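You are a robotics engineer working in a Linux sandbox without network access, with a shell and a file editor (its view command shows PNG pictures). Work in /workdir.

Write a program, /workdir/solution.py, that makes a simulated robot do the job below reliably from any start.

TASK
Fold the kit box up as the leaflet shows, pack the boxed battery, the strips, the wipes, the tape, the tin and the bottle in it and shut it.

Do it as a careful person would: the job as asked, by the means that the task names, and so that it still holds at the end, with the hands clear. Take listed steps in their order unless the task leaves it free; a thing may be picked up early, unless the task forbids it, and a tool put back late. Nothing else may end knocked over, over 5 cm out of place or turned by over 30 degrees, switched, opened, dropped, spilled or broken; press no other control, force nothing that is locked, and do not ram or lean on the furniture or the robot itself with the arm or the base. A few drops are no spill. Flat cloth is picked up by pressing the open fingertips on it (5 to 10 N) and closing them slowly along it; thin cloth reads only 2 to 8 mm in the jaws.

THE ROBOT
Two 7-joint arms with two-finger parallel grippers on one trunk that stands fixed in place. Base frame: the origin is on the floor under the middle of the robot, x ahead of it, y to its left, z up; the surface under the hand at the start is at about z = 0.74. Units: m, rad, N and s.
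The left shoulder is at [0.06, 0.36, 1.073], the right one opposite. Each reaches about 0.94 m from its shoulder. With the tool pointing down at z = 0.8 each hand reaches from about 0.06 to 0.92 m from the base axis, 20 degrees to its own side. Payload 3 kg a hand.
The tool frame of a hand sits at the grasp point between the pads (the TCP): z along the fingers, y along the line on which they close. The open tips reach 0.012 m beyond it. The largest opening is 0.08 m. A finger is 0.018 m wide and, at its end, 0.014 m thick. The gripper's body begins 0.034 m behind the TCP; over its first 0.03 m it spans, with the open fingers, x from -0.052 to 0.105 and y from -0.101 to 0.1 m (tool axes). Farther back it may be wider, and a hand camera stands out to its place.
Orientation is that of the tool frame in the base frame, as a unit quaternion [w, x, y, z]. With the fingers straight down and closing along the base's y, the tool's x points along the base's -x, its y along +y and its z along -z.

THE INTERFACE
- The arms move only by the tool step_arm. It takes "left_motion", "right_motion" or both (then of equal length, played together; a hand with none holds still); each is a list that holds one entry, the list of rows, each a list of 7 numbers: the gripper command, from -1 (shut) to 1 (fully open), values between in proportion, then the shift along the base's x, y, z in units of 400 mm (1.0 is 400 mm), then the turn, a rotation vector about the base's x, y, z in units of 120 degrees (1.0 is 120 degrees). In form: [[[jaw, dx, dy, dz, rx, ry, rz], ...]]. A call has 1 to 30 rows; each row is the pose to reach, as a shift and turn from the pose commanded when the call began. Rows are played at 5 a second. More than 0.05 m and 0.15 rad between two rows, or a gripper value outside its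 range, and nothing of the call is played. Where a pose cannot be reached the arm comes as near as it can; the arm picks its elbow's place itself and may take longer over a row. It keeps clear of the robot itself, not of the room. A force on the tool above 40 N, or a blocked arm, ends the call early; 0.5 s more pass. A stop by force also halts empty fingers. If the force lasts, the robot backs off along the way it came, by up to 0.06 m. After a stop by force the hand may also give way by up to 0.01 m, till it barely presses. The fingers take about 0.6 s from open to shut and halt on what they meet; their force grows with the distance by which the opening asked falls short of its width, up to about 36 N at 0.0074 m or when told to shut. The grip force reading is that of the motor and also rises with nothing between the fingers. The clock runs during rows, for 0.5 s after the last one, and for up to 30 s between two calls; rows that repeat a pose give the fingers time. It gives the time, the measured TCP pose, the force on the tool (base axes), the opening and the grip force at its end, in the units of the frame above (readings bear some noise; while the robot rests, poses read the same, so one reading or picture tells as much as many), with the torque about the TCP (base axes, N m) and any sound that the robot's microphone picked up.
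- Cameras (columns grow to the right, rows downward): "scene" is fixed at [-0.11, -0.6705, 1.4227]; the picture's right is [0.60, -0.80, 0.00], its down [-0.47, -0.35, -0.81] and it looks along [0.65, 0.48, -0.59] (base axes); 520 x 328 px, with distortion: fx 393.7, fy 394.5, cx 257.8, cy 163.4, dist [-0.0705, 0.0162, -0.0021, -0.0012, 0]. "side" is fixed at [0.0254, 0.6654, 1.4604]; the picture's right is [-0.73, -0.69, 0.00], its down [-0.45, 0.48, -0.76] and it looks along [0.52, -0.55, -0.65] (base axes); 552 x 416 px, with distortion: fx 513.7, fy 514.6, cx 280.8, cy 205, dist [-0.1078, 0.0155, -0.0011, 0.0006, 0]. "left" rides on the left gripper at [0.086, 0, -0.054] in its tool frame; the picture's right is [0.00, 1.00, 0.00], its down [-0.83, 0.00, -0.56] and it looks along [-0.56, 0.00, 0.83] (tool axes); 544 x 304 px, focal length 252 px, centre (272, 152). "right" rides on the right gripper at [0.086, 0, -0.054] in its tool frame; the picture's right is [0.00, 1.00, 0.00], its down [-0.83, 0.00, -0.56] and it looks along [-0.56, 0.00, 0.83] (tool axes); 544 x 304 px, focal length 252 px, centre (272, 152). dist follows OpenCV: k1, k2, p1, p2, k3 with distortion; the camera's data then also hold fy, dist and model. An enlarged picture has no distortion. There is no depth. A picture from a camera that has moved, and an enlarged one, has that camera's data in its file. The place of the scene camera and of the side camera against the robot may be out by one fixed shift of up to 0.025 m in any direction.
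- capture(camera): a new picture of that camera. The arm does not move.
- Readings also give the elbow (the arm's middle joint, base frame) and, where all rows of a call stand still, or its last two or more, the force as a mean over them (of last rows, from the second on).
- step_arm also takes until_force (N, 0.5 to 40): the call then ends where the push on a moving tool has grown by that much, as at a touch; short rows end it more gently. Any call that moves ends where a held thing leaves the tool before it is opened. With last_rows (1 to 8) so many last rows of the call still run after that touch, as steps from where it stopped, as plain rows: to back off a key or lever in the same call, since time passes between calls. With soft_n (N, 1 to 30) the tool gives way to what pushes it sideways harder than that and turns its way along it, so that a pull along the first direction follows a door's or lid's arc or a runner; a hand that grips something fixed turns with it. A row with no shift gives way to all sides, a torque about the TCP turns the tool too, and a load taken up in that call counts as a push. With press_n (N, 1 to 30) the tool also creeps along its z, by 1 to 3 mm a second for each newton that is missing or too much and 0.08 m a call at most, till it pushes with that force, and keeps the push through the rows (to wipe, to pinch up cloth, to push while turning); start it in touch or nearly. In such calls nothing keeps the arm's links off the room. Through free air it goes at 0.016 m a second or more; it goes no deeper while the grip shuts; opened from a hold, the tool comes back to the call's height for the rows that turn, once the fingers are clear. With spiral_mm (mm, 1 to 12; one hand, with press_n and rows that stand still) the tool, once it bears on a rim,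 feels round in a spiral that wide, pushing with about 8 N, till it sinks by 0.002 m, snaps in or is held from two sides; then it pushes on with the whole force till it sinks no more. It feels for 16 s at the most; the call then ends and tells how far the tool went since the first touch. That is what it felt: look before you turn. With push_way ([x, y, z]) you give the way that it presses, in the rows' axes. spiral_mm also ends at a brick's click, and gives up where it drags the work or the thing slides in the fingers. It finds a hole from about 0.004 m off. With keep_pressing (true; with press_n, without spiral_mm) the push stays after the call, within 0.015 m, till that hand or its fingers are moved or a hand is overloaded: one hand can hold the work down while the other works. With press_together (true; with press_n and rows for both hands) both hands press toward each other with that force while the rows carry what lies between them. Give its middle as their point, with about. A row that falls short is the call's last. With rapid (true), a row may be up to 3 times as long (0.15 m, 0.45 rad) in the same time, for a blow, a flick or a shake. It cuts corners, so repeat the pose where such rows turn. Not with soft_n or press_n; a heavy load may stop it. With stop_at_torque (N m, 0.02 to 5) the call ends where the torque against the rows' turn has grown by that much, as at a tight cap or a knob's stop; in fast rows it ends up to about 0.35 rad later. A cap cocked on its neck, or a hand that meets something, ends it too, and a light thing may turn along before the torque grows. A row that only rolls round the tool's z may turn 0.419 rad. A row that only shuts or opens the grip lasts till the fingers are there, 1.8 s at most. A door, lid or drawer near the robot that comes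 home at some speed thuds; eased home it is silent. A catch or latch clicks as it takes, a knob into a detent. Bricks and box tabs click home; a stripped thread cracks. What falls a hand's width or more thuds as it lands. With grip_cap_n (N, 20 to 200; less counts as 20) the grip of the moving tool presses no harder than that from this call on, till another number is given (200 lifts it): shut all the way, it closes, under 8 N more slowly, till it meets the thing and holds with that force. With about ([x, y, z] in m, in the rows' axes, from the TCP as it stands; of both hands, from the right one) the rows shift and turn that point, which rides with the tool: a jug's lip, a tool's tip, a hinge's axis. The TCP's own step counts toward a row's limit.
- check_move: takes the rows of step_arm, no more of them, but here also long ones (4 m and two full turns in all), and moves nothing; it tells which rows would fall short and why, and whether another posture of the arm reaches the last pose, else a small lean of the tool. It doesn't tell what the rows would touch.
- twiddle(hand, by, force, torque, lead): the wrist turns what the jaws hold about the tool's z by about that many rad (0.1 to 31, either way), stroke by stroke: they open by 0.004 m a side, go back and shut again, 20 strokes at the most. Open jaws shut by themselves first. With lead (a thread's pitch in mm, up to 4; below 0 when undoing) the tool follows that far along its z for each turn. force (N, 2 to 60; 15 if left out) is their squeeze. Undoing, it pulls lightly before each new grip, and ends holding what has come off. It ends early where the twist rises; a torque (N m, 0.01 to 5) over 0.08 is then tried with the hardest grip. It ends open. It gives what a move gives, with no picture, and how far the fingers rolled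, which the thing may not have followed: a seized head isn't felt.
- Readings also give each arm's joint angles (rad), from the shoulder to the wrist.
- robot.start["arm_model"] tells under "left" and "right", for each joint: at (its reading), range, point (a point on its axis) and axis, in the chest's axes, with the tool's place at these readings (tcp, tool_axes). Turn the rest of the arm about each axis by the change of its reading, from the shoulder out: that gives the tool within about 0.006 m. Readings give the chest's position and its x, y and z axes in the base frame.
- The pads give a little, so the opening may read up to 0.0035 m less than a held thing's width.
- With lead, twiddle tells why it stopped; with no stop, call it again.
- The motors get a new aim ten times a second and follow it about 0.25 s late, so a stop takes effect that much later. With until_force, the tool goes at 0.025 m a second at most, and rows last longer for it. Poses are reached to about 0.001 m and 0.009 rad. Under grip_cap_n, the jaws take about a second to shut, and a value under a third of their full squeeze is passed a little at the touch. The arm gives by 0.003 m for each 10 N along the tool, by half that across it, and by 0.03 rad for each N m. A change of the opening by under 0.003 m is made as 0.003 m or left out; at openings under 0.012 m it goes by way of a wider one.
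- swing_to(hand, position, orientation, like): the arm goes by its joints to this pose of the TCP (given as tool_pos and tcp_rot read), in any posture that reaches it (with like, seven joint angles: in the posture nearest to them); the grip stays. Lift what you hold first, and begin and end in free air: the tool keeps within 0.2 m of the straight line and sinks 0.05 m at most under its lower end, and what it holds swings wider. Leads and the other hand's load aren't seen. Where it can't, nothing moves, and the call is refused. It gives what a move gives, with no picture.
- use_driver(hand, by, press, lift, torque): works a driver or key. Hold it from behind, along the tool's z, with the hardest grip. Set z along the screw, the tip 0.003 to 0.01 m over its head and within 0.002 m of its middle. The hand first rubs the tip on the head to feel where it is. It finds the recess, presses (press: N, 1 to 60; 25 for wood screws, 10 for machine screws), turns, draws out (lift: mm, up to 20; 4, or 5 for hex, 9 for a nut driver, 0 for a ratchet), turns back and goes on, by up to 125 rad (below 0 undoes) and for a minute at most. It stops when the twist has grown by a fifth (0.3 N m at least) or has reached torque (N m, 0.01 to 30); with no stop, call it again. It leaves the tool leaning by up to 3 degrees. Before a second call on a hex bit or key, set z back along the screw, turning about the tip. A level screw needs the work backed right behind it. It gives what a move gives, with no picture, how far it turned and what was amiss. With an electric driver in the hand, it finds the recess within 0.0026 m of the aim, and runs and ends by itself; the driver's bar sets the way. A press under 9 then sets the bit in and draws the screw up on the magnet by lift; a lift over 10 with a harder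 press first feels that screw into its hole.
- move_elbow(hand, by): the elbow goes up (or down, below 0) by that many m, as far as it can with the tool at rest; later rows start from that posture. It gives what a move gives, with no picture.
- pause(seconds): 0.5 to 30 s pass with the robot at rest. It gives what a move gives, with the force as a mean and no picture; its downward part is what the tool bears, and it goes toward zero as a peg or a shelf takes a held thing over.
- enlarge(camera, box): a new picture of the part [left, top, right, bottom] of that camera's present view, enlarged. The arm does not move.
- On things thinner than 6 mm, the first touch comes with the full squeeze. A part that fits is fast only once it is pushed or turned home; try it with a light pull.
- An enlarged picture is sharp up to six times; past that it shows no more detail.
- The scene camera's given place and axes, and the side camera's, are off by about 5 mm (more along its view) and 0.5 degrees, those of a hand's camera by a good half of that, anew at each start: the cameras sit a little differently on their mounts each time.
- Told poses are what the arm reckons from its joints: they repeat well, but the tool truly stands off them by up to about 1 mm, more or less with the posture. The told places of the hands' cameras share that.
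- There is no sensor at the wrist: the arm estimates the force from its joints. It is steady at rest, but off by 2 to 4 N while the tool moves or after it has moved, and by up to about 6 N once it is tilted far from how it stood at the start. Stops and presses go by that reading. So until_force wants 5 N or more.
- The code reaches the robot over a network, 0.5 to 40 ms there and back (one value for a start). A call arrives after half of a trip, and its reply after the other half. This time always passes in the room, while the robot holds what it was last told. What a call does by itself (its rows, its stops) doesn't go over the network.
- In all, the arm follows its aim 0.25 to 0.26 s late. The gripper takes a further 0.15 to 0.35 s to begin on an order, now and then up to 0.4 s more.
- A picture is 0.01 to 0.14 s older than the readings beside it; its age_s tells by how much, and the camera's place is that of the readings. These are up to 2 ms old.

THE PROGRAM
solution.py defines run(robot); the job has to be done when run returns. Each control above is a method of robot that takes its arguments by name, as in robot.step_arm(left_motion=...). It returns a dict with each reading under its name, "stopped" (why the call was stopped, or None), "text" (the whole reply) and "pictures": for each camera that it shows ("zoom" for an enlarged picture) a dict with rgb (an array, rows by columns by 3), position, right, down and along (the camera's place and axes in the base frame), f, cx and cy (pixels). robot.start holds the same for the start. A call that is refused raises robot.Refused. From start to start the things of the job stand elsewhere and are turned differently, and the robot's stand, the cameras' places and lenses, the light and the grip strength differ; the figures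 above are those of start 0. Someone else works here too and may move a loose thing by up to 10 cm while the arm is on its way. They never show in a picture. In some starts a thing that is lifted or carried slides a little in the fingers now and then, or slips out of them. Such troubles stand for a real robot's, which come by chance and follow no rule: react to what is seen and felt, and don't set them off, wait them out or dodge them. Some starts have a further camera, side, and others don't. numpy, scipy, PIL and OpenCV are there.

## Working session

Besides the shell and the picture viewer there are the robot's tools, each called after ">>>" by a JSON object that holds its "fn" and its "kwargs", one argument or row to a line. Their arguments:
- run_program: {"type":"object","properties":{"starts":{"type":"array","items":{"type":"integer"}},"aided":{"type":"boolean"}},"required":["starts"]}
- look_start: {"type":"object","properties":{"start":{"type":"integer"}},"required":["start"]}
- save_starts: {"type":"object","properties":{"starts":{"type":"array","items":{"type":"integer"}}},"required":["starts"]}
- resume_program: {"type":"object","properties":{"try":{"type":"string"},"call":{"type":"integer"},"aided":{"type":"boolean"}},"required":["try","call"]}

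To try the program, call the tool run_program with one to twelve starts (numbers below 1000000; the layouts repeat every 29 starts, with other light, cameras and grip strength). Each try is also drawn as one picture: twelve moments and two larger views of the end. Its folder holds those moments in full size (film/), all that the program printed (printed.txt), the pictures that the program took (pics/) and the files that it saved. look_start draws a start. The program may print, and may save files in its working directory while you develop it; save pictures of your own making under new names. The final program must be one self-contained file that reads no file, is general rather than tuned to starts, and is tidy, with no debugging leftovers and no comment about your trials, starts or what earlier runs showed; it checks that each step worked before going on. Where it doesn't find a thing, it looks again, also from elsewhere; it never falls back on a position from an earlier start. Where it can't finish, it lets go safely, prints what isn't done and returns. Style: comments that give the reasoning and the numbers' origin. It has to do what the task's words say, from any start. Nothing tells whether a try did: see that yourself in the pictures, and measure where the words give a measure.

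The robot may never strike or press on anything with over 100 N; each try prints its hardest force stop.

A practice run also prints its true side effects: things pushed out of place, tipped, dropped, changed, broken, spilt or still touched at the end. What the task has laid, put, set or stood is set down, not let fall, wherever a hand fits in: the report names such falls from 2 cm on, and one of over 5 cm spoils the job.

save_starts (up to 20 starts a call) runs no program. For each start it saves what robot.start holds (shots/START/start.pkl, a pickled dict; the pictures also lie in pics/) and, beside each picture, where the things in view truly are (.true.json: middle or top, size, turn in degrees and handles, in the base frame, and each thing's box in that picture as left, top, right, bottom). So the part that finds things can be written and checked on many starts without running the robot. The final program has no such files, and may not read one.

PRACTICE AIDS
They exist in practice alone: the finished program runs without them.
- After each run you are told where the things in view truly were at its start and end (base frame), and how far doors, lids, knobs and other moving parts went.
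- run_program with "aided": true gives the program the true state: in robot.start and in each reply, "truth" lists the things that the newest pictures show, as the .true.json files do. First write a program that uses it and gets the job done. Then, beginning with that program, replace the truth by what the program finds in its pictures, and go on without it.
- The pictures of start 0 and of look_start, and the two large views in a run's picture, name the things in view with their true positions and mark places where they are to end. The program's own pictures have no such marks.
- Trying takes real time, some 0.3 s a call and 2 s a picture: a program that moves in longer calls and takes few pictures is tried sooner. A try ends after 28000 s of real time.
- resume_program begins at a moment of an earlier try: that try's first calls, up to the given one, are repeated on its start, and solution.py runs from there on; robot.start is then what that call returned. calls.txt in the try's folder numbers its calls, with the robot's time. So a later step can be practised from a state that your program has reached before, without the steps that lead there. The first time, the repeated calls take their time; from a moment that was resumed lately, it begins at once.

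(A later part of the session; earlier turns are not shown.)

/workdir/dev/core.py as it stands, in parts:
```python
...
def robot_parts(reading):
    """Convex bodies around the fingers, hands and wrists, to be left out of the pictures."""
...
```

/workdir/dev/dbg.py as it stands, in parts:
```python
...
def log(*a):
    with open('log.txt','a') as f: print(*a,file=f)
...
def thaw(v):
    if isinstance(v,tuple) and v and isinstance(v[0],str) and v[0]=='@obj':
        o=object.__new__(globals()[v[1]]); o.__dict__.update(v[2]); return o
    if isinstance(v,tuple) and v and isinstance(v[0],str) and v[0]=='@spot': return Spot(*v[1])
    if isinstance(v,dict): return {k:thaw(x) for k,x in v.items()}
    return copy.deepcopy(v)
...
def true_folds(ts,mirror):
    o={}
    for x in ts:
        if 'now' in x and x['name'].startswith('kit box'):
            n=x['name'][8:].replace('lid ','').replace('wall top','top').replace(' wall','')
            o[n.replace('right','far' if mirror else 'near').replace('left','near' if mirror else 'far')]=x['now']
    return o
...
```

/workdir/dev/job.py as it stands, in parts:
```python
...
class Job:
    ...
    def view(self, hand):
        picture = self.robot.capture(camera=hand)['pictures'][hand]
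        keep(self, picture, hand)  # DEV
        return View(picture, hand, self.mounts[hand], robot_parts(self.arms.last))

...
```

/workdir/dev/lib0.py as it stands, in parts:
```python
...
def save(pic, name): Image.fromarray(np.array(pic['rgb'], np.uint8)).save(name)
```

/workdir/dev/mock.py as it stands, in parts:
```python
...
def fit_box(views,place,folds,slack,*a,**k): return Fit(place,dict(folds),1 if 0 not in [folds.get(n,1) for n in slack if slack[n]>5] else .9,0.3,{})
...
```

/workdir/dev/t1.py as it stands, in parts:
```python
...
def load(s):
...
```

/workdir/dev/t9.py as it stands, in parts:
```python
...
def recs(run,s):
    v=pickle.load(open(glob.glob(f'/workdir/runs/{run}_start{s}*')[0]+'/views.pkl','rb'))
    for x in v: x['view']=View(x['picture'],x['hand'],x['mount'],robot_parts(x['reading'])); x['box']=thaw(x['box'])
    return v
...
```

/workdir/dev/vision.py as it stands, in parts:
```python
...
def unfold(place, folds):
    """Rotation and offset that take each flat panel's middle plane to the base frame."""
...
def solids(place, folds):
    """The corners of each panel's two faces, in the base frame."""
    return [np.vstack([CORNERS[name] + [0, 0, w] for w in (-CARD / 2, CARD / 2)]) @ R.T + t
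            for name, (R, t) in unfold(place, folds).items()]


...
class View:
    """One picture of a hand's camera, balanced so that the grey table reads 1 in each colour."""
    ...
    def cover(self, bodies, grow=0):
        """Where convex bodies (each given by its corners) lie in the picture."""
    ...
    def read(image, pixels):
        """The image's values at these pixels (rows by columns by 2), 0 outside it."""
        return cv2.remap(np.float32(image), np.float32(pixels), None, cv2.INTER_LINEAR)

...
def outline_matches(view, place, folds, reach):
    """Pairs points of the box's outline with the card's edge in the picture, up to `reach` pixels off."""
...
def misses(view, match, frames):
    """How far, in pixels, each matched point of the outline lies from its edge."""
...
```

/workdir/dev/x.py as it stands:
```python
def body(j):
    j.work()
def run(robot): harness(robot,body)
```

View /tmp/a.png

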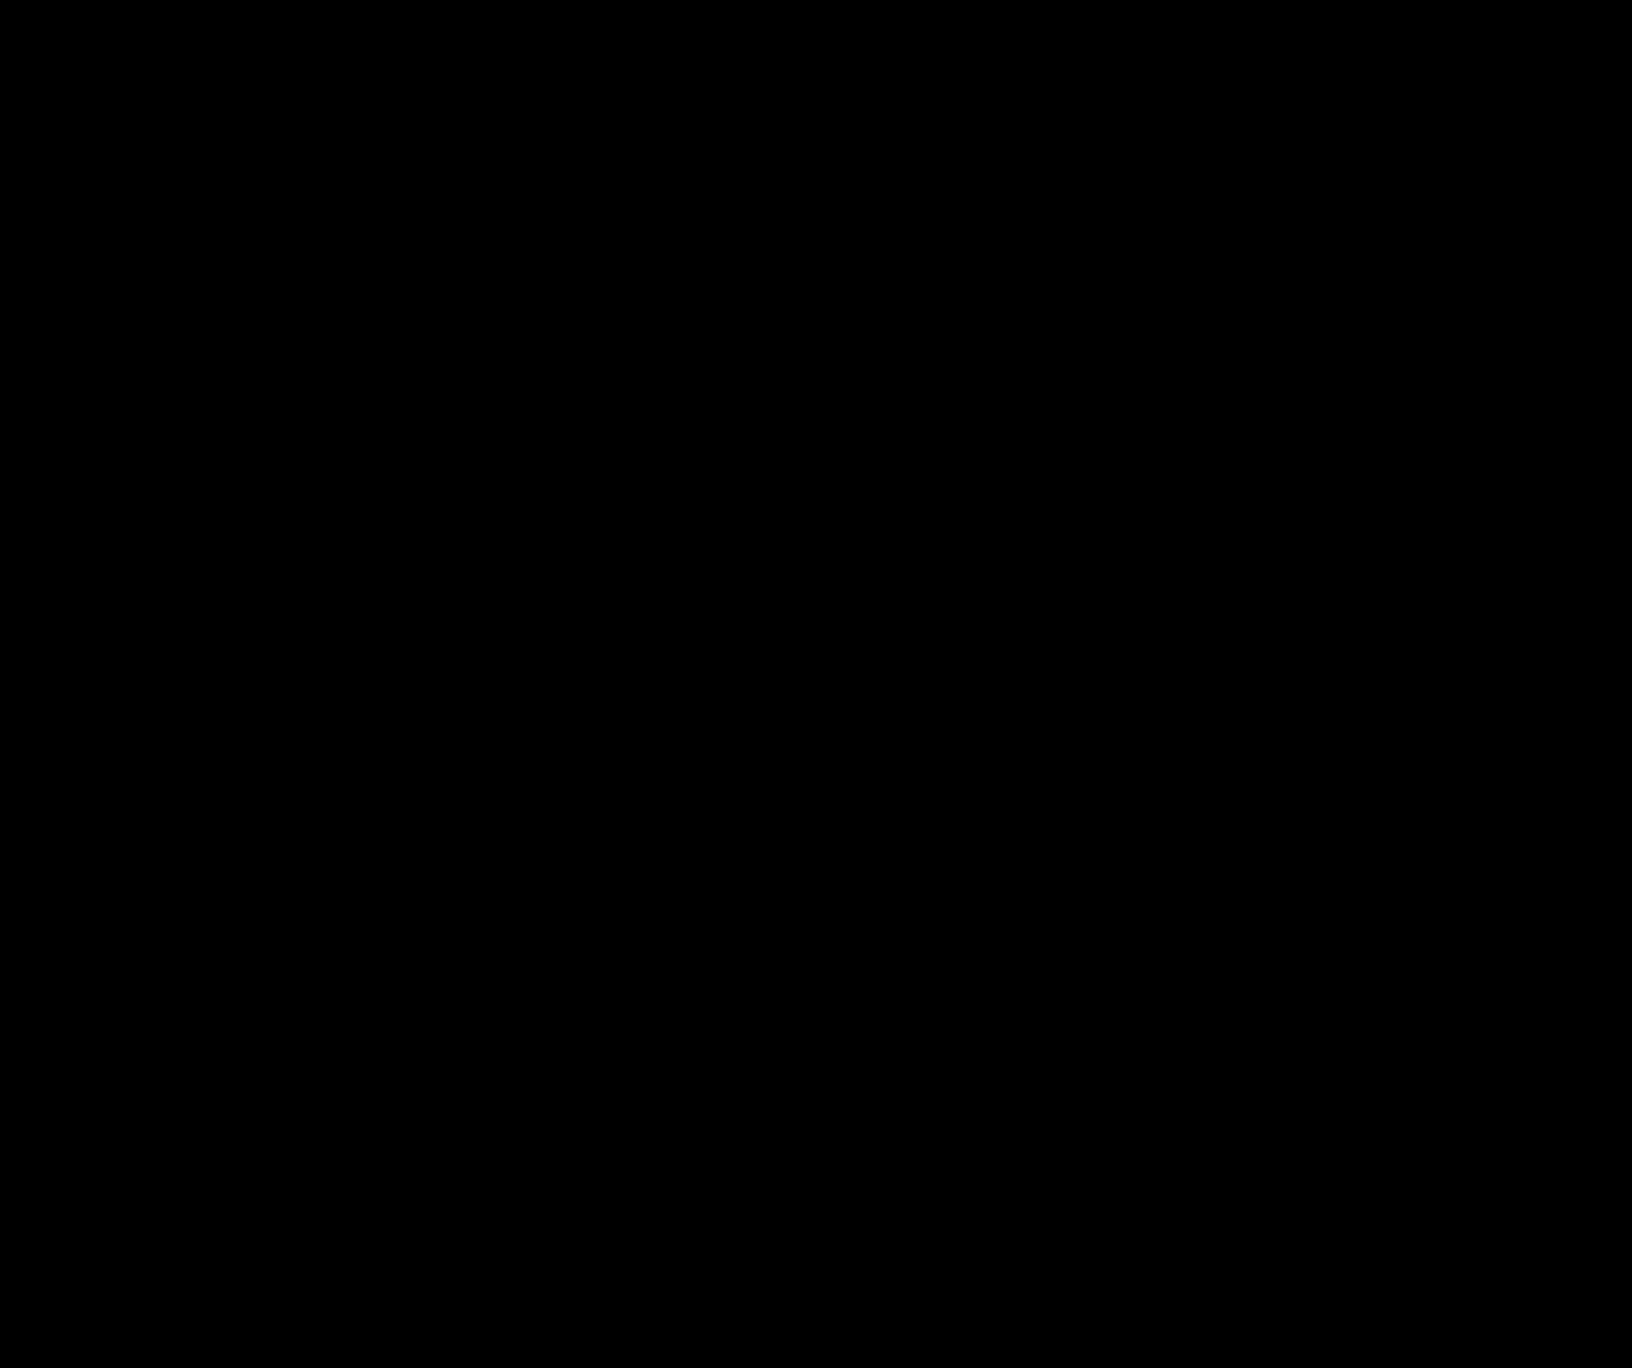

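```bash
cd /workdir && cat dev/t9.py; cat > dev/sv.py <<'E'
# sv.py RUN START n... -> /tmp/a.png
import sys,pickle,glob,numpy as np
from PIL import Image
V=pickle.load(open(glob.glob(f'/workdir/runs/{sys.argv[1]}_start{sys.argv[2]}*')[0]+'/views.pkl','rb'))
ns=[int(a) for a in sys.argv[3:]]
if not ns: print([(v['n'],v['hand'][0]) for v in V]); sys.exit()
ims=[Image.fromarray(v['picture']['rgb']).resize((748,418),Image.LANCZOS) for v in V if v['n'] in ns]
W=Image.new('RGB',(748*min(2,len(ims)),418*((len(ims)+1)//2)))
for i,im in enumerate(ims): W.paste(im,(748*(i%2),418*(i//2)))
W.save('/tmp/a.png')
E
python3 dev/sv.py 066 91 329 330 349 350
```

```text
exec(open('/workdir/dev/t1.py').read().split("if __name__")[0])
import glob
def recs(run,s):
    v=pickle.load(open(glob.glob(f'/workdir/runs/{run}_start{s}*')[0]+'/views.pkl','rb'))
    for x in v: x['view']=View(x['picture'],x['hand'],x['mount'],robot_parts(x['reading'])); x['box']=thaw(x['box'])
    return v
if __name__=='__main__':
  for s in (61,80,62,58):
    v=recs('052',s); print(s,[(x['n'],x['hand'][0]) for x in v][:14])
    k=[i for i,x in enumerate(v) if x['box'] is not None][0]
    T=true_frame({'truth':[t for x in v[:4] for t in x['truth']]})
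    views=[x['view'] for x in v[:k+4]]
    m={'left':np.zeros(6),'right':np.zeros(6)}
    f=fit_box(views,v[k]['box'],{},{},m,(8,4,3,3))
    print(' old',[np.round(x['mount'],1) for x in v[k:k+2]]); print(' new',[np.round(a,1) for a in m.values()],round(f.share,2),np.round(T.local(f.place.origin),1))
    groups=[]
    for x in v[k:]:
        if groups and groups[-1][-1]['n']==x['n']-1: groups[-1].append(x)
        else: groups.append([x])
    for g in groups:
        ts=[t for x in g for t in x['truth']]
        if not any(t['name']=='kit box' for t in ts): continue
        T=true_frame({'truth':ts}); o=''
        for mm in (None,m):
            for x in g: x['view'].mount(mm[x['hand']] if mm else x['mount'])
            f=fit_box([x['view'] for x in g],g[0]['box'],g[0]['folds'],{n:1 for n in g[0]['folds']},reaches=(12,6,4,3),off=3)
            o+=f"   {f.share:.2f} {np.round(T.local(f.place.origin)[:2],1)} {wrap(f.place.yaw-T.yaw):.1f}"
        if s in (61,80): print('  ',g[0]['n'],len(g),round(g[0]['view'].place[2]-740),o)
```

View /tmp/a.png

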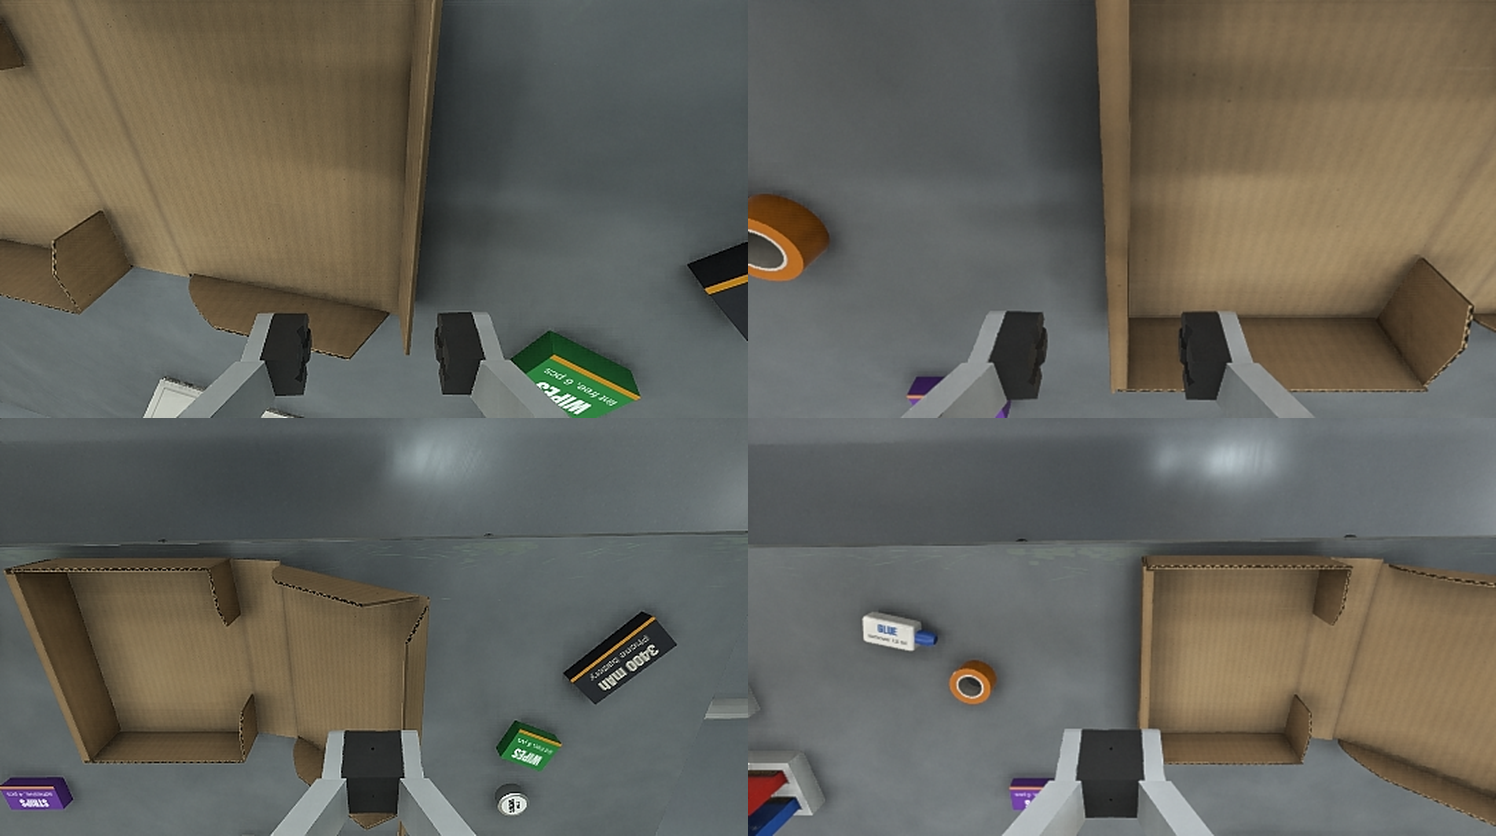

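```bash
cd /workdir && cat > dev/tt.py <<'E'
# tt.py RUN START from to
import sys,pickle,glob
V=pickle.load(open(glob.glob(f'/workdir/runs/{sys.argv[1]}_start{sys.argv[2]}*')[0]+'/views.pkl','rb'))
a,b=int(sys.argv[3]),int(sys.argv[4])
for v in V:
    if a<=v['n']<=b: print(v['n'],v['hand'][0],{t['name'][8:].replace('left ','L').replace('right ','R').replace(' wall',''):round(t['now'],1) for t in v['truth'] if 'now' in t})
E
python3 dev/tt.py 066 91 155 365; echo; python3 dev/tt.py 066 89 325 360
```

```text
157 l {'inner': 0.2, 'wall top': -0.2, 'front': -0.0, 'Rback ear': -5.6, 'Lfront ear': 88.7, 'Rfront ear': 88.4, 'Rlid wing': 0.1, 'Rside': 83.6}
167 l {'inner': 0.2, 'wall top': -0.2, 'Rback ear': 88.5, 'Lback ear': 88.2, 'front': -0.0, 'Lside': 86.6, 'Rside': 83.8, 'back': 0.0}
168 r {'inner': 0.2, 'wall top': -0.2, 'Rback ear': 88.5, 'Lback ear': 88.2, 'front': -0.0, 'Lside': 86.6, 'Rside': 83.8, 'back': 0.0}
173 r {'back': 0.1, 'inner': 0.2, 'Lback ear': 88.2, 'Rback ear': 88.5, 'Lside': 86.6, 'Rside': 83.8, 'wall top': -0.2, 'front': 0.0}
186 l {'Lfront ear': 88.6, 'Llid wing': 0.2, 'Lside': 86.6, 'Lback ear': 88.2, 'lid': -0.0, 'front': 2.1, 'wall top': 3.8, 'inner': -1.5}
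187 r {'Lfront ear': 88.6, 'Llid wing': 0.2, 'Lside': 86.6, 'Lback ear': 88.2, 'lid': -0.0, 'front': 2.1, 'wall top': 3.8, 'inner': -1.5}
191 l {'Lfront ear': 88.6, 'Lside': 86.6, 'Llid wing': 0.2, 'Lback ear': 88.2, 'front': 2.1, 'lid': -0.0, 'wall top': 3.8, 'inner': -1.5}
192 r {'Lfront ear': 88.6, 'Lside': 86.6, 'Llid wing': 0.2, 'Lback ear': 88.2, 'front': 2.1, 'lid': -0.0, 'wall top': 3.8, 'inner': -1.5}
194 l {'inner': -1.5, 'wall top': 3.8, 'Rback ear': 88.5, 'Lback ear': 88.2, 'front': 2.1, 'Lside': 86.6, 'Rside': 83.8, 'back': 0.0}
195 r {'inner': -1.5, 'wall top': 3.8, 'Rback ear': 88.5, 'Lback ear': 88.2, 'front': 2.1, 'Lside': 86.6, 'Rside': 83.8, 'back': 0.0}
200 r {'back': 0.1, 'inner': -1.5, 'Lback ear': 88.2, 'Rback ear': 88.5, 'Lside': 86.6, 'Rside': 83.8, 'wall top': 3.8, 'Lfront ear': 88.6}
213 l {'Lfront ear': 88.6, 'Llid wing': 0.2, 'Lside': 86.6, 'inner': 0.2, 'wall top': 5.7, 'Lback ear': 88.2, 'front': 15.1, 'lid': -0.0}
214 r {'Lfront ear': 88.6, 'Llid wing': 0.2, 'Lside': 86.6, 'inner': 0.2, 'wall top': 5.7, 'Lback ear': 88.2, 'front': 15.1, 'lid': -0.0}
216 l {'inner': 0.2, 'lid': -0.0, 'wall top': 5.7, 'lid flap': 0.1, 'front': 15.1, 'Rlid wing': 0.1, 'Llid wing': 0.2, 'Lfront ear': 88.6}
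217 r {'inner': 0.2, 'lid': -0.0, 'wall top': 5.7, 'lid flap': 0.1, 'front': 15.1, 'Rlid wing': 0.1, 'Llid wing': 0.2, 'Lfront ear': 88.6}
222 r {'lid': -0.0, 'lid flap': 0.1, 'inner': 0.2, 'wall top': 5.7, 'Rlid wing': 0.1, 'Llid wing': 0.2, 'front': 15.1, 'back': -0.0}
246 l {'wall top': 91.8, 'Lfront ear': 89.6, 'front': 89.4, 'inner': 87.4, 'Lside': 89.5, 'Llid wing': 0.2, 'Lback ear': 87.3, 'lid': 0.2}
247 r {'wall top': 91.8, 'Lfront ear': 89.6, 'front': 89.4, 'inner': 87.4, 'Lside': 89.5, 'Llid wing': 0.2, 'Lback ear': 87.3, 'lid': 0.2}
249 l {'lid flap': 0.1, 'lid': 0.2, 'back': -0.2, 'Lback ear': 87.3, 'Rback ear': 87.6, 'Llid wing': 0.2, 'Rlid wing': 0.2, 'Lside': 89.5}
250 r {'lid flap': 0.1, 'lid': 0.2, 'back': -0.2, 'Lback ear': 87.3, 'Rback ear': 87.6, 'Llid wing': 0.2, 'Rlid wing': 0.2, 'Lside': 89.5}
255 l {'lid': 0.2, 'back': -0.2, 'lid flap': 0.1, 'Rlid wing': 0.2, 'Llid wing': 0.2, 'Rback ear': 87.6, 'Lback ear': 87.3, 'Rside': 89.5}
273 l {'wall top': 91.7, 'Lfront ear': 89.6, 'front': 89.4, 'inner': 87.4, 'Lside': 89.4, 'Llid wing': 0.2, 'lid flap': 74.6, 'Lback ear': 87.3}
274 r {'wall top': 91.7, 'Lfront ear': 89.6, 'front': 89.4, 'inner': 87.4, 'Lside': 89.4, 'Llid wing': 0.2, 'lid flap': 74.6, 'Lback ear': 87.3}
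276 l {'Llid wing': 0.2, 'Rlid wing': 0.2, 'lid': 0.1, 'lid flap': 74.6, 'Rback ear': 87.5, 'back': -0.1, 'Lback ear': 87.3, 'Rside': 89.4}
277 r {'Llid wing': 0.2, 'Rlid wing': 0.2, 'lid': 0.1, 'lid flap': 74.6, 'Rback ear': 87.5, 'back': -0.1, 'Lback ear': 87.3, 'Rside': 89.4}
282 l {'Rlid wing': 0.2, 'lid': 0.1, 'Llid wing': 0.2, 'lid flap': 74.6, 'Rback ear': 87.5, 'back': -0.1, 'Lback ear': 87.3, 'Rside': 89.4}
299 l {'wall top': 91.7, 'Lfront ear': 89.6, 'Llid wing': 97.7, 'front': 89.4, 'inner': 87.5, 'Lside': 89.4, 'lid flap': 74.6, 'Lback ear': 87.3}
300 r {'wall top': 91.7, 'Lfront ear': 89.6, 'Llid wing': 97.7, 'front': 89.4, 'inner': 87.5, 'Lside': 89.4, 'lid flap': 74.6, 'Lback ear': 87.3}
302 l {'Llid wing': 97.7, 'Rlid wing': 0.9, 'lid': 0.1, 'lid flap': 74.6, 'Lback ear': 87.3, 'back': -0.1, 'Rback ear': 87.5, 'Lside': 89.4}
303 r {'Llid wing': 97.7, 'Rlid wing': 0.9, 'lid': 0.1, 'lid flap': 74.6, 'Lback ear': 87.3, 'back': -0.1, 'Rback ear': 87.5, 'Lside': 89.4}
308 l {'Llid wing': 89.2, 'lid': 0.1, 'Rlid wing': 0.9, 'lid flap': 74.6, 'back': -0.1, 'Lback ear': 87.3, 'Rback ear': 87.5, 'Lside': 89.4}
326 l {'wall top': 91.7, 'Lfront ear': 89.6, 'Llid wing': 89.1, 'front': 89.4, 'inner': 87.5, 'Lside': 89.4, 'lid flap': 74.5, 'Lback ear': 87.3}
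327 r {'wall top': 91.7, 'Lfront ear': 89.6, 'Llid wing': 89.1, 'front': 89.4, 'inner': 87.5, 'Lside': 89.4, 'lid flap': 74.5, 'Lback ear': 87.3}
329 l {'wall top': 91.7, 'front': 89.4, 'inner': 87.5, 'lid flap': 74.5, 'Lfront ear': 89.6, 'Rfront ear': 89.6, 'lid': 0.1, 'Rlid wing': 93.6}
330 r {'wall top': 91.7, 'front': 89.4, 'inner': 87.5, 'lid flap': 74.5, 'Lfront ear': 89.6, 'Rfront ear': 89.6, 'lid': 0.1, 'Rlid wing': 93.6}
349 l {'lid flap': 75.0, 'Llid wing': 89.1, 'lid': 27.3, 'wall top': 90.7, 'Lfront ear': 89.6, 'front': 89.4, 'inner': 88.5, 'Lside': 89.4}
350 r {'lid flap': 75.0, 'Llid wing': 89.1, 'lid': 27.3, 'wall top': 90.7, 'Lfront ear': 89.6, 'front': 89.4, 'inner': 88.5, 'Lside': 89.4}
353 l {'lid flap': 75.0, 'lid': 27.3, 'Rlid wing': 93.6, 'Llid wing': 89.1, 'wall top': 90.7, 'Lfront ear': 89.6, 'front': 89.4, 'inner': 88.5}
360 l {'wall top': 90.7, 'inner': 88.5, 'Rfront ear': 89.6, 'Rside': 89.4, 'front': 89.4, 'Rback ear': 87.4, 'Lfront ear': 89.6, 'Lside': 89.4}
361 r {'wall top': 90.7, 'inner': 88.5, 'Rfront ear': 89.6, 'Rside': 89.4, 'front': 89.4, 'Rback ear': 87.4, 'Lfront ear': 89.6, 'Lside': 89.4}

329 l {'wall top': 91.6, 'Rfront ear': 89.6, 'Rlid wing': 90.0, 'front': 89.4, 'inner': 87.6, 'Rside': 89.4, 'lid flap': 73.9, 'Rback ear': 86.0}
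330 r {'wall top': 91.6, 'Rfront ear': 89.6, 'Rlid wing': 90.0, 'front': 89.4, 'inner': 87.6, 'Rside': 89.4, 'lid flap': 73.9, 'Rback ear': 86.0}
332 l {'wall top': 91.6, 'inner': 87.6, 'front': 89.4, 'lid flap': 73.9, 'Rfront ear': 89.6, 'Lfront ear': 89.6, 'lid': 0.1, 'Llid wing': 94.5}
333 r {'wall top': 91.6, 'inner': 87.6, 'front': 89.4, 'lid flap': 73.9, 'Rfront ear': 89.6, 'Lfront ear': 89.6, 'lid': 0.1, 'Llid wing': 94.5}
352 l {'lid flap': 74.2, 'Rlid wing': 90.0, 'lid': 14.8, 'wall top': 90.0, 'Rfront ear': 89.6, 'front': 89.4, 'inner': 89.2, 'Rside': 89.4}
353 r {'lid flap': 74.2, 'Rlid wing': 90.0, 'lid': 14.8, 'wall top': 90.0, 'Rfront ear': 89.6, 'front': 89.4, 'inner': 89.2, 'Rside': 89.4}
356 l {'wall top': 90.0, 'front': 89.4, 'Lfront ear': 89.6, 'inner': 89.2, 'Rfront ear': 89.6, 'lid flap': 74.2, 'Rlid wing': 90.0, 'Lside': 89.3}
```

```bash
cd /workdir && cat dev/j1.py; python3 dev/j1.py 066 97 64 65 79 80; python3 dev/j1.py 066 89 84 85 87; python3 dev/j1.py 066 87 141 144;  ls runs/066_start97*/film; sed -n '58,68p' runs/066_start97*/calls.txt
```

```text
import pickle,sys,numpy as np
np.set_printoptions(precision=2,suppress=True,linewidth=200)
def st(run,start): 
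    import glob; return pickle.load(open(glob.glob(f'/workdir/runs/{run}_start{start}*')[0]+'/states.pkl','rb'))
if __name__=='__main__':
    S=st(sys.argv[1],sys.argv[2])
    for n in map(int,sys.argv[3:]):
        l=S[n]['arms']['last']
        for h in('left','right'): print(n,h[0],np.round(np.array(l[h+'_tool_pos'])*1000),np.round(np.degrees(l[h+'_joint angles'])),np.round(np.array(l[h+'_elbow'])*1000))
64 l [616. -18. 842.] [30. 39.  5. 98. -5. 44. 43.] [ 283.  224. 1269.]
64 r [ 425. -159.  756.] [ 12.  24.  19. 146.  69.  10. -45.] [ 252. -292. 1329.]
65 l [ 618. -109.  782.] [  3.  73.  56.  75. -62.  64.  72.] [ 371.  272. 1122.]
65 r [ 425. -159.  756.] [ 12.  24.  19. 145.  69.  10. -45.] [ 252. -292. 1328.]
79 l [616. -17. 842.] [31. 38.  3. 98. -3. 44. 42.] [ 280.  220. 1270.]
79 r [ 426. -159.  756.] [ 14.  24.  17. 145.  69.  11. -45.] [ 250. -289. 1329.]
80 l [ 618. -108.  781.] [  3.  73.  57.  75. -62.  65.  72.] [ 372.  275. 1120.]
80 r [ 426. -159.  756.] [ 13.  24.  18. 145.  70.  11. -46.] [ 250. -289. 1329.]
84 l [645. -31. 759.] [28. 53.  6. 86. -7. 41. 47.] [ 320.  208. 1199.]
84 r [454. -79. 756.] [ 15.  30.  21. 138.  46.   9. -22.] [ 269. -274. 1309.]
85 l [645. -31. 755.] [29. 53.  6. 86. -8. 41. 47.] [ 321.  208. 1197.]
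85 r [454. -79. 756.] [ 15.  30.  21. 138.  46.   9. -22.] [ 269. -274. 1309.]
87 l [658. -29. 753.] [28. 55.  6. 83. -7. 43. 46.] [ 326.  208. 1187.]
87 r [454. -79. 756.] [ 15.  30.  21. 138.  46.   9. -22.] [ 269. -274. 1309.]
141 l [617.  62. 760.] [ 31.  42.  -3. 106.   4.  32.  25.] [ 297.  223. 1251.]
141 r [421.  46. 756.] [ 66.  35. -13. 125.  75.  19. -16.] [ 179. -144. 1287.]
144 l [631.  61. 753.] [ 25.  45.   2. 103.  -3.  33.  29.] [ 313.  237. 1239.]
144 r [421.  46. 756.] [ 66.  35. -13. 125.  76.  19. -16.] [ 179. -144. 1287.]
00_0s.png
01_25s.png
02_36s.png
03_57s.png
04_75s.png
05_93s.png
06_105s.png
07_126s.png
08_142s.png
09_170s.png
10_193s.png
11_219s.png
58 93.3 s capture
59 93.4 s capture
60 94.7 s step_arm
61 96.2 s step_arm
62 97.9 s step_arm
63 99.0 s step_arm
64 99.0 s capture
65 102.3 s step_arm
66 103.8 s step_arm
67 105.3 s step_arm
68 108.2 s step_arm
```

View /workdir/runs/066_start97/film.png

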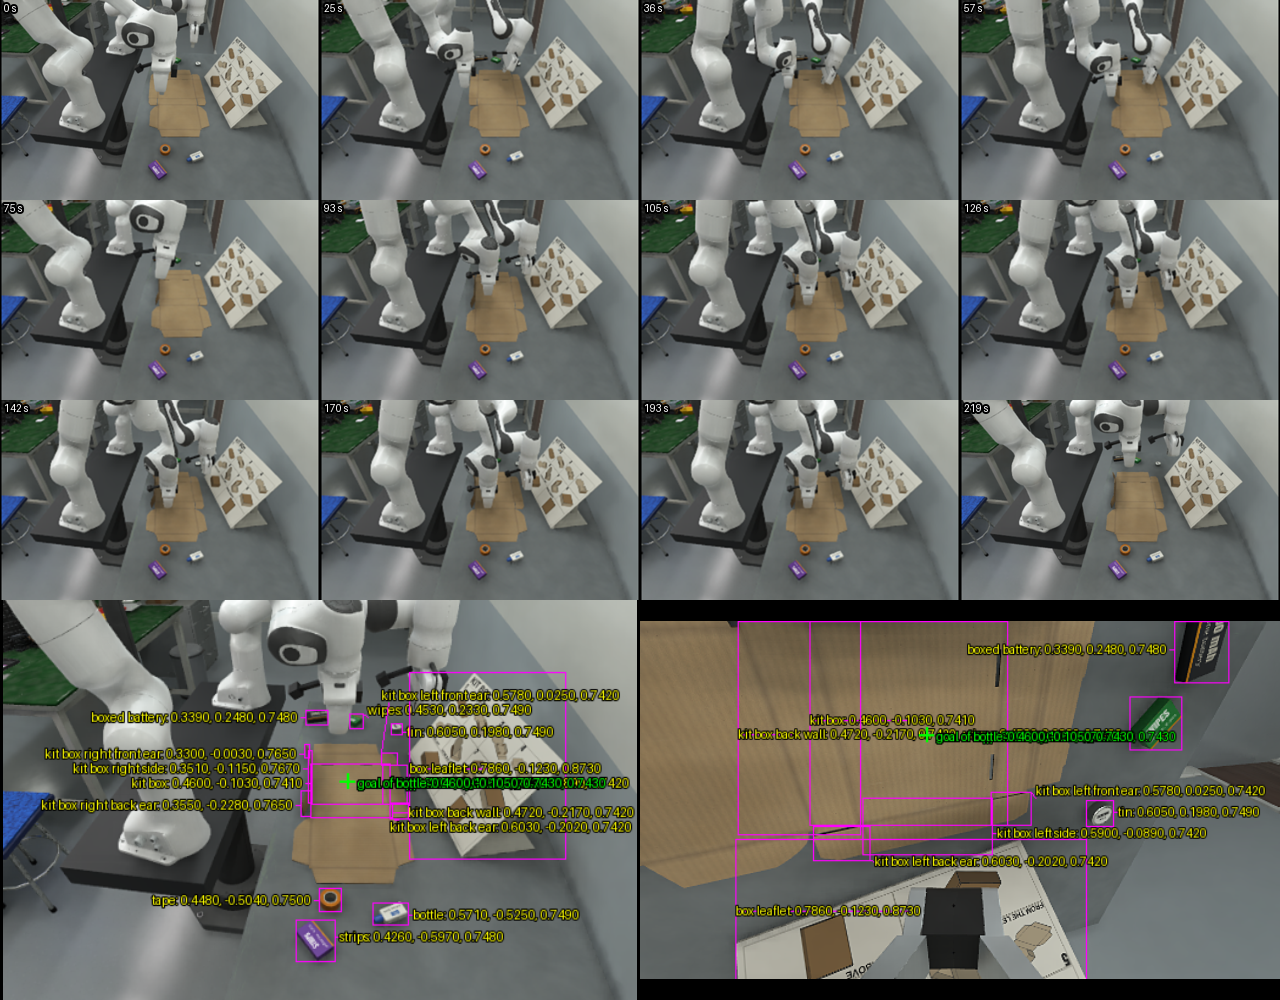

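```bash
cd /workdir && cat dev/t1.py | head -20; cat dev/mk.sh; python3 dev/sv.py 066 89 100 101 281 282
```

```text
import sys,time
for f in ('core','dbg','vision','things'): exec(open(f'/workdir/dev/{f}.py').read())
def draw(view,place,folds,k=2):
    im=cv2.resize(np.uint8(np.clip(view.rgb*110,0,255)),None,fx=k,fy=k,interpolation=cv2.INTER_CUBIC)
    fr=cv2.resize(view.free.astype('u1'),None,fx=k,fy=k)==0; im[fr]=im[fr]*[.7,.7,1]
    m=outline_matches(view,place,folds,4); r=misses(view,m,unfold(place,folds))
    for e,n,d in zip(m['edge'],m['normal'],r):
        p=(e+n*d+.5)*k-.5; cv2.circle(im,tuple(np.int32(p*8)),10,(0,255,0) if abs(d)<1 else (255,0,0),-1,cv2.LINE_AA,3)
    return im
def load(s):
    v=pickle.load(open(f'/workdir/runs/049_start{s}/views.pkl','rb')); out=[]
    for i,x in enumerate(v):
        for h in('left','right'):
            if h in x['pictures']:
                c=x['pictures'][h]
                if i==0: rd=x
                else:
                    rd={}
                    for hh,xx in (('left',v[1+(i-1)//2*2]),('right',v[2+(i-1)//2*2])):
                        cc=xx['pictures'][hh]; A=np.column_stack([cc[k] for k in('right','down','along')]); Q=A@np.array([[0,-.8267,-.5626],[1,0,0],[0,-.5626,.8267]]).T
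#!/bin/bash
cd /workdir; cat dev/core.py dev/dbg.py dev/vision.py dev/things.py dev/plan.py dev/job.py dev/x.py > solution.py; python3 -c "exec(open('solution.py').read())"; python3 -m pyflakes solution.py 2>/dev/null | grep -i undefined; date +%T
```

View /tmp/a.png

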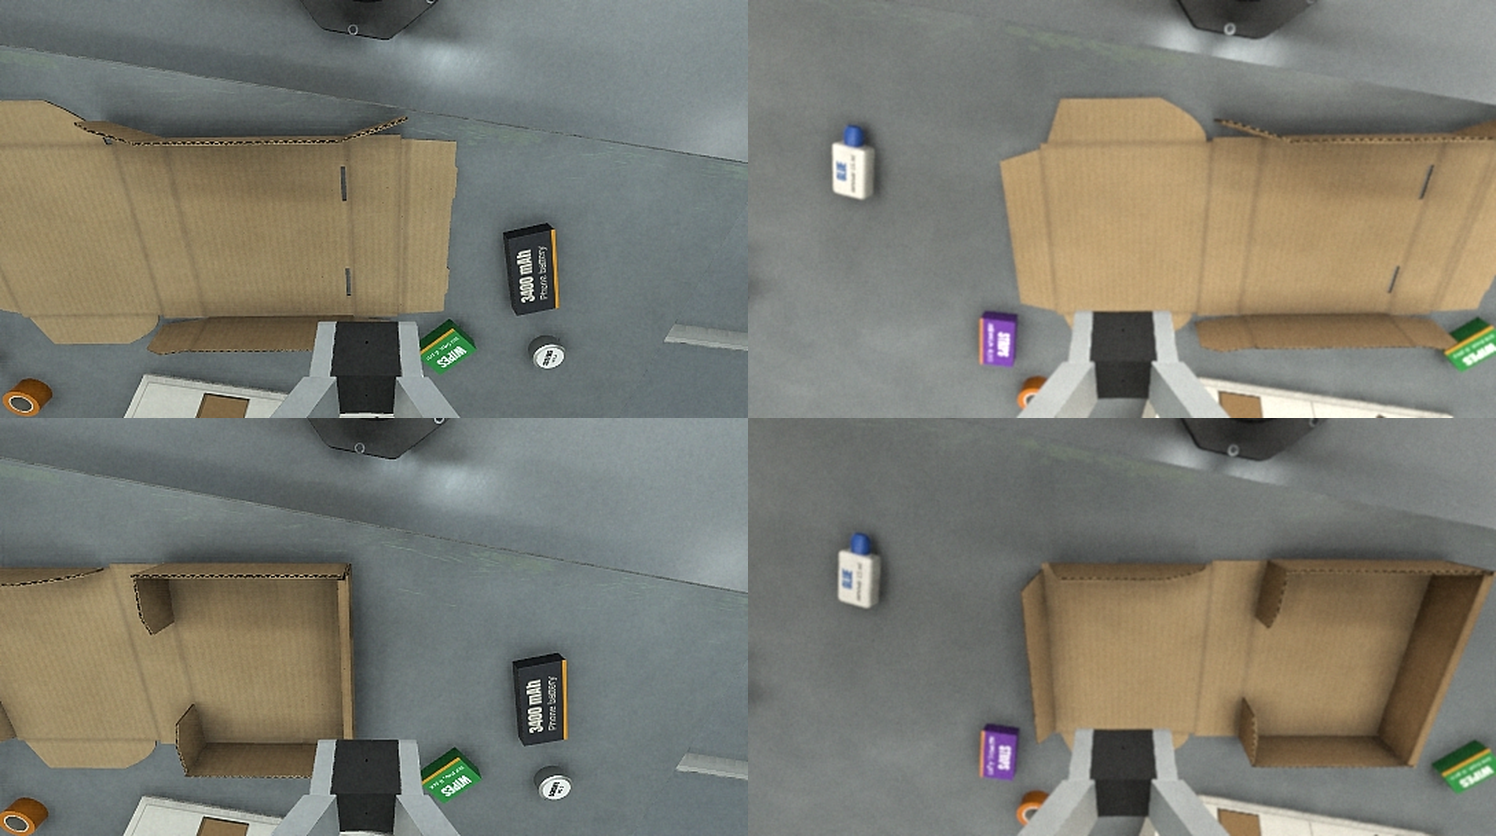

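```bash
cd /workdir && cat > dev/t11.py <<'E'
exec(open('/workdir/dev/t9.py').read().split("if __name__")[0])
import re
def cases(run,s):
    """inspect calls that follow a fold of one panel: (views, box, folds before, name, truth)"""
    v={x['n']:x for x in recs(run,s)}; step=None; out=[]
    for l in open(glob.glob(f'/workdir/runs/{run}_start{s}*')[0]+'/log.txt'):
        m=re.match(r'==== (.*) #',l)
        if m: step=m.group(1)
        m=re.match(r'#(\d+) inspect',l)
        if m and int(m.group(1))-1 in v and (not out or out[-1][0]!=int(m.group(1))):
            n=int(m.group(1)); a,b=v[n-1],v[n]
            out.append((n,step,[a['view'],b['view']],a['box'],a['folds'],true_folds(a['truth']+b['truth'],a['box'].mirror)))
    return out
def misfit(views,fit):
    return sum(((view.cover(solids(fit.place,fit.folds))>0)!=view.card)[view.free].sum() for view in views)
if __name__=='__main__':
  for run,s in (('066',89),):
    for n,step,views,box,folds,tf in cases(run,s):
        if n not in (101,282,287): continue
        print(run,s,n,step,{k:round(v) for k,v in folds.items()},tf)
        for a in (88,45,15,0):
            f=fit_box(views,box,{**folds,step:a},{**dict.fromkeys(folds,1.5),step:30})
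            print('  ',a,round(f.folds[step]),round(f.share,3),misfit(views,f))
E
python3 dev/t11.py
```

```text
Traceback (most recent call last):
  File "/workdir/dev/t11.py", line 1, in <module>
    exec(open('/workdir/dev/t9.py').read().split("if __name__")[0])
    ~~~~^^^^^^^^^^^^^^^^^^^^^^^^^^^^^^^^^^^^^^^^^^^^^^^^^^^^^^^^^^^
  File "<string>", line 1
    exec(open('/workdir/dev/t1.py').read().split("
                                                 ^
SyntaxError: unterminated string literal (detected at line 1)
```

```bash
cd /workdir && cat > dev/tl.py <<'E'
import sys,time,glob,re
for f in ('core','dbg','vision','things','plan','job'): exec(open(f'/workdir/dev/{f}.py').read())
def draw(view,place,folds,k=2):
    im=cv2.resize(np.uint8(np.clip(view.rgb*110,0,255)),None,fx=k,fy=k,interpolation=cv2.INTER_CUBIC)
    fr=cv2.resize(view.free.astype('u1'),None,fx=k,fy=k)==0; im[fr]=im[fr]*[.7,.7,1]
    m=outline_matches(view,place,folds,4); r=misses(view,m,unfold(place,folds))
    for e,n,d in zip(m['edge'],m['normal'],r):
        p=(e+n*d+.5)*k-.5; cv2.circle(im,tuple(np.int32(p*8)),10,(0,255,0) if abs(d)<1 else (255,0,0),-1,cv2.LINE_AA,3)
    return im
def recs(run,s):
    v=pickle.load(open(glob.glob(f'/workdir/runs/{run}_start{s}*')[0]+'/views.pkl','rb'))
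    for x in v: x['view']=View(x['picture'],x['hand'],x['mount'],robot_parts(x['reading'])); x['box']=thaw(x['box'])
    return v
def cases(run,s):
    """inspect calls: (n, step, views, box, folds before, truth)"""
    v={x['n']:x for x in recs(run,s)}; step=None; out=[]
    for l in open(glob.glob(f'/workdir/runs/{run}_start{s}*')[0]+'/log.txt'):
        m=re.match(r'==== (.*) #',l)
        if m: step=m.group(1)
        m=re.match(r'#(\d+) inspect',l)
        if m and int(m.group(1))-1 in v and (not out or out[-1][0]!=int(m.group(1))):
            n=int(m.group(1)); a,b=v[n-1],v[n]
            out.append((n,step,[a['view'],b['view']],a['box'],a['folds'],true_folds(a['truth']+b['truth'],a['box'].mirror)))
    return out
E
cat > dev/t11.py <<'E'
exec(open('/workdir/dev/tl.py').read())
def misfit(views,fit):
    return sum(((view.cover(solids(fit.place,fit.folds))>0)!=view.card)[view.free].sum() for view in views)
for run,s in (('066',89),):
    for n,step,views,box,folds,tf in cases(run,s):
        if n not in (101,282,287): continue
        print(run,s,n,step,{k:round(v) for k,v in folds.items()},tf)
        for a in (88,45,15,0):
            f=fit_box(views,box,{**folds,step:a},{**dict.fromkeys(folds,1.5),step:30})
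            print('  ',a,round(f.folds[step]),round(f.share,3),misfit(views,f))
E
python3 dev/t11.py
```

```text
066 89 101 far side {'near side': 80, 'far side': 90} {'near front ear': -17.1, 'near wing': 0.0, 'near side': 84.0, 'near back ear': -17.1, 'lid': -0.1, 'front': 0.0, 'top': 0.0, 'inner': -0.0}
   88 85 0.818 3649
   45 85 0.818 3648
   15 5 0.82 3935
   0 5 0.82 3939
066 89 282 near wing {'near side': 89, 'far side': 89, 'near front ear': 89, 'far front ear': 89, 'near back ear': 89, 'far back ear': 89, 'front': 90, 'top': 88, 'inner': 92, 'flap': 75, 'near wing': 96} {'top': 91.6, 'near front ear': 89.6, 'near wing': 96.9, 'front': 89.4, 'inner': 87.6, 'near side': 89.4, 'flap': 73.9, 'near back ear': 86.0}
   88 102 0.98 2521
   45 72 0.919 3173
   15 16 0.976 7141
   0 0 0.898 7434
066 89 287 near wing {'near side': 89, 'far side': 89, 'near front ear': 89, 'far front ear': 89, 'near back ear': 89, 'far back ear': 89, 'front': 90, 'top': 88, 'inner': 92, 'flap': 75, 'near wing': 16} {'top': 91.6, 'near front ear': 89.6, 'near wing': 96.9, 'front': 89.4, 'inner': 87.6, 'near side': 89.4, 'flap': 73.9, 'near back ear': 86.0}
   88 100 0.962 2595
   45 75 0.905 3047
   15 15 0.884 7482
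   0 0 0.88 7804
```

```bash
cd /workdir && cat > dev/t11.py <<'E'
exec(open('/workdir/dev/tl.py').read())
for n,step,views,box,folds,tf in cases('066',89):
    if n!=282: continue
    f=fit_box(views,box,{**folds,step:15},{**dict.fromkeys(folds,1.5),step:30})
    print(f.folds,f.share,f.place.origin-box.origin)
    for v in views:
        m=outline_matches(v,f.place,f.folds,3); print(collections.Counter(m['seen']),collections.Counter(m['names']))
    Image.fromarray(np.vstack([draw(v,f.place,f.folds) for v in views])).save('/tmp/a.png')
E
python3 dev/t11.py
```

```text
{'near side': np.float64(89.0961529241917), 'far side': np.float64(89.25401421429868), 'near front ear': np.float64(88.4181877218537), 'far front ear': np.float64(88.62073779950398), 'near back ear': np.float64(88.50218993333071), 'far back ear': np.float64(88.75940414358776), 'front': np.float64(88.36474236799556), 'top': np.float64(87.98844464299391), 'inner': np.float64(92.0), 'flap': np.float64(75.94717348302498), 'near wing': np.float64(15.646873152946881)} 0.9759519038076152 [ 4.40883454 -0.20261428  0.        ]
Counter({np.str_('floor'): 51, np.str_('near side'): 28, np.str_('front'): 26, np.str_('far wing'): 25, np.str_('top'): 19, np.str_('far side'): 17, np.str_('near front ear'): 13, np.str_('near wing'): 10, np.str_('back'): 9, np.str_('far back ear'): 5, np.str_('far front ear'): 4, np.str_('lid'): 3, np.str_('flap'): 2, np.str_('near back ear'): 2}) Counter({np.str_('floor'): 51, np.str_('near side'): 28, np.str_('front'): 26, np.str_('far wing'): 25, np.str_('top'): 19, np.str_('far side'): 17, np.str_('near front ear'): 13, np.str_('back'): 9, np.str_('far back ear'): 5, np.str_('far front ear'): 4, np.str_('lid'): 3, np.str_('flap'): 2, np.str_('near back ear'): 2, np.str_('near wing'):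 1})
Counter({np.str_('front'): 35, np.str_('flap'): 35, np.str_('near side'): 31, np.str_('far side'): 31, np.str_('top'): 29, np.str_('floor'): 25, np.str_('near wing'): 25, np.str_('back'): 14, np.str_('near front ear'): 6, np.str_('far back ear'): 6, np.str_('lid'): 4, np.str_('near back ear'): 2, np.str_('far wing'): 2}) Counter({np.str_('front'): 35, np.str_('flap'): 35, np.str_('near side'): 31, np.str_('far side'): 31, np.str_('top'): 29, np.str_('floor'): 25, np.str_('back'): 14, np.str_('near front ear'): 6, np.str_('far back ear'): 6, np.str_('lid'): 4, np.str_('near back ear'): 2, np.str_('far wing'): 2})
```

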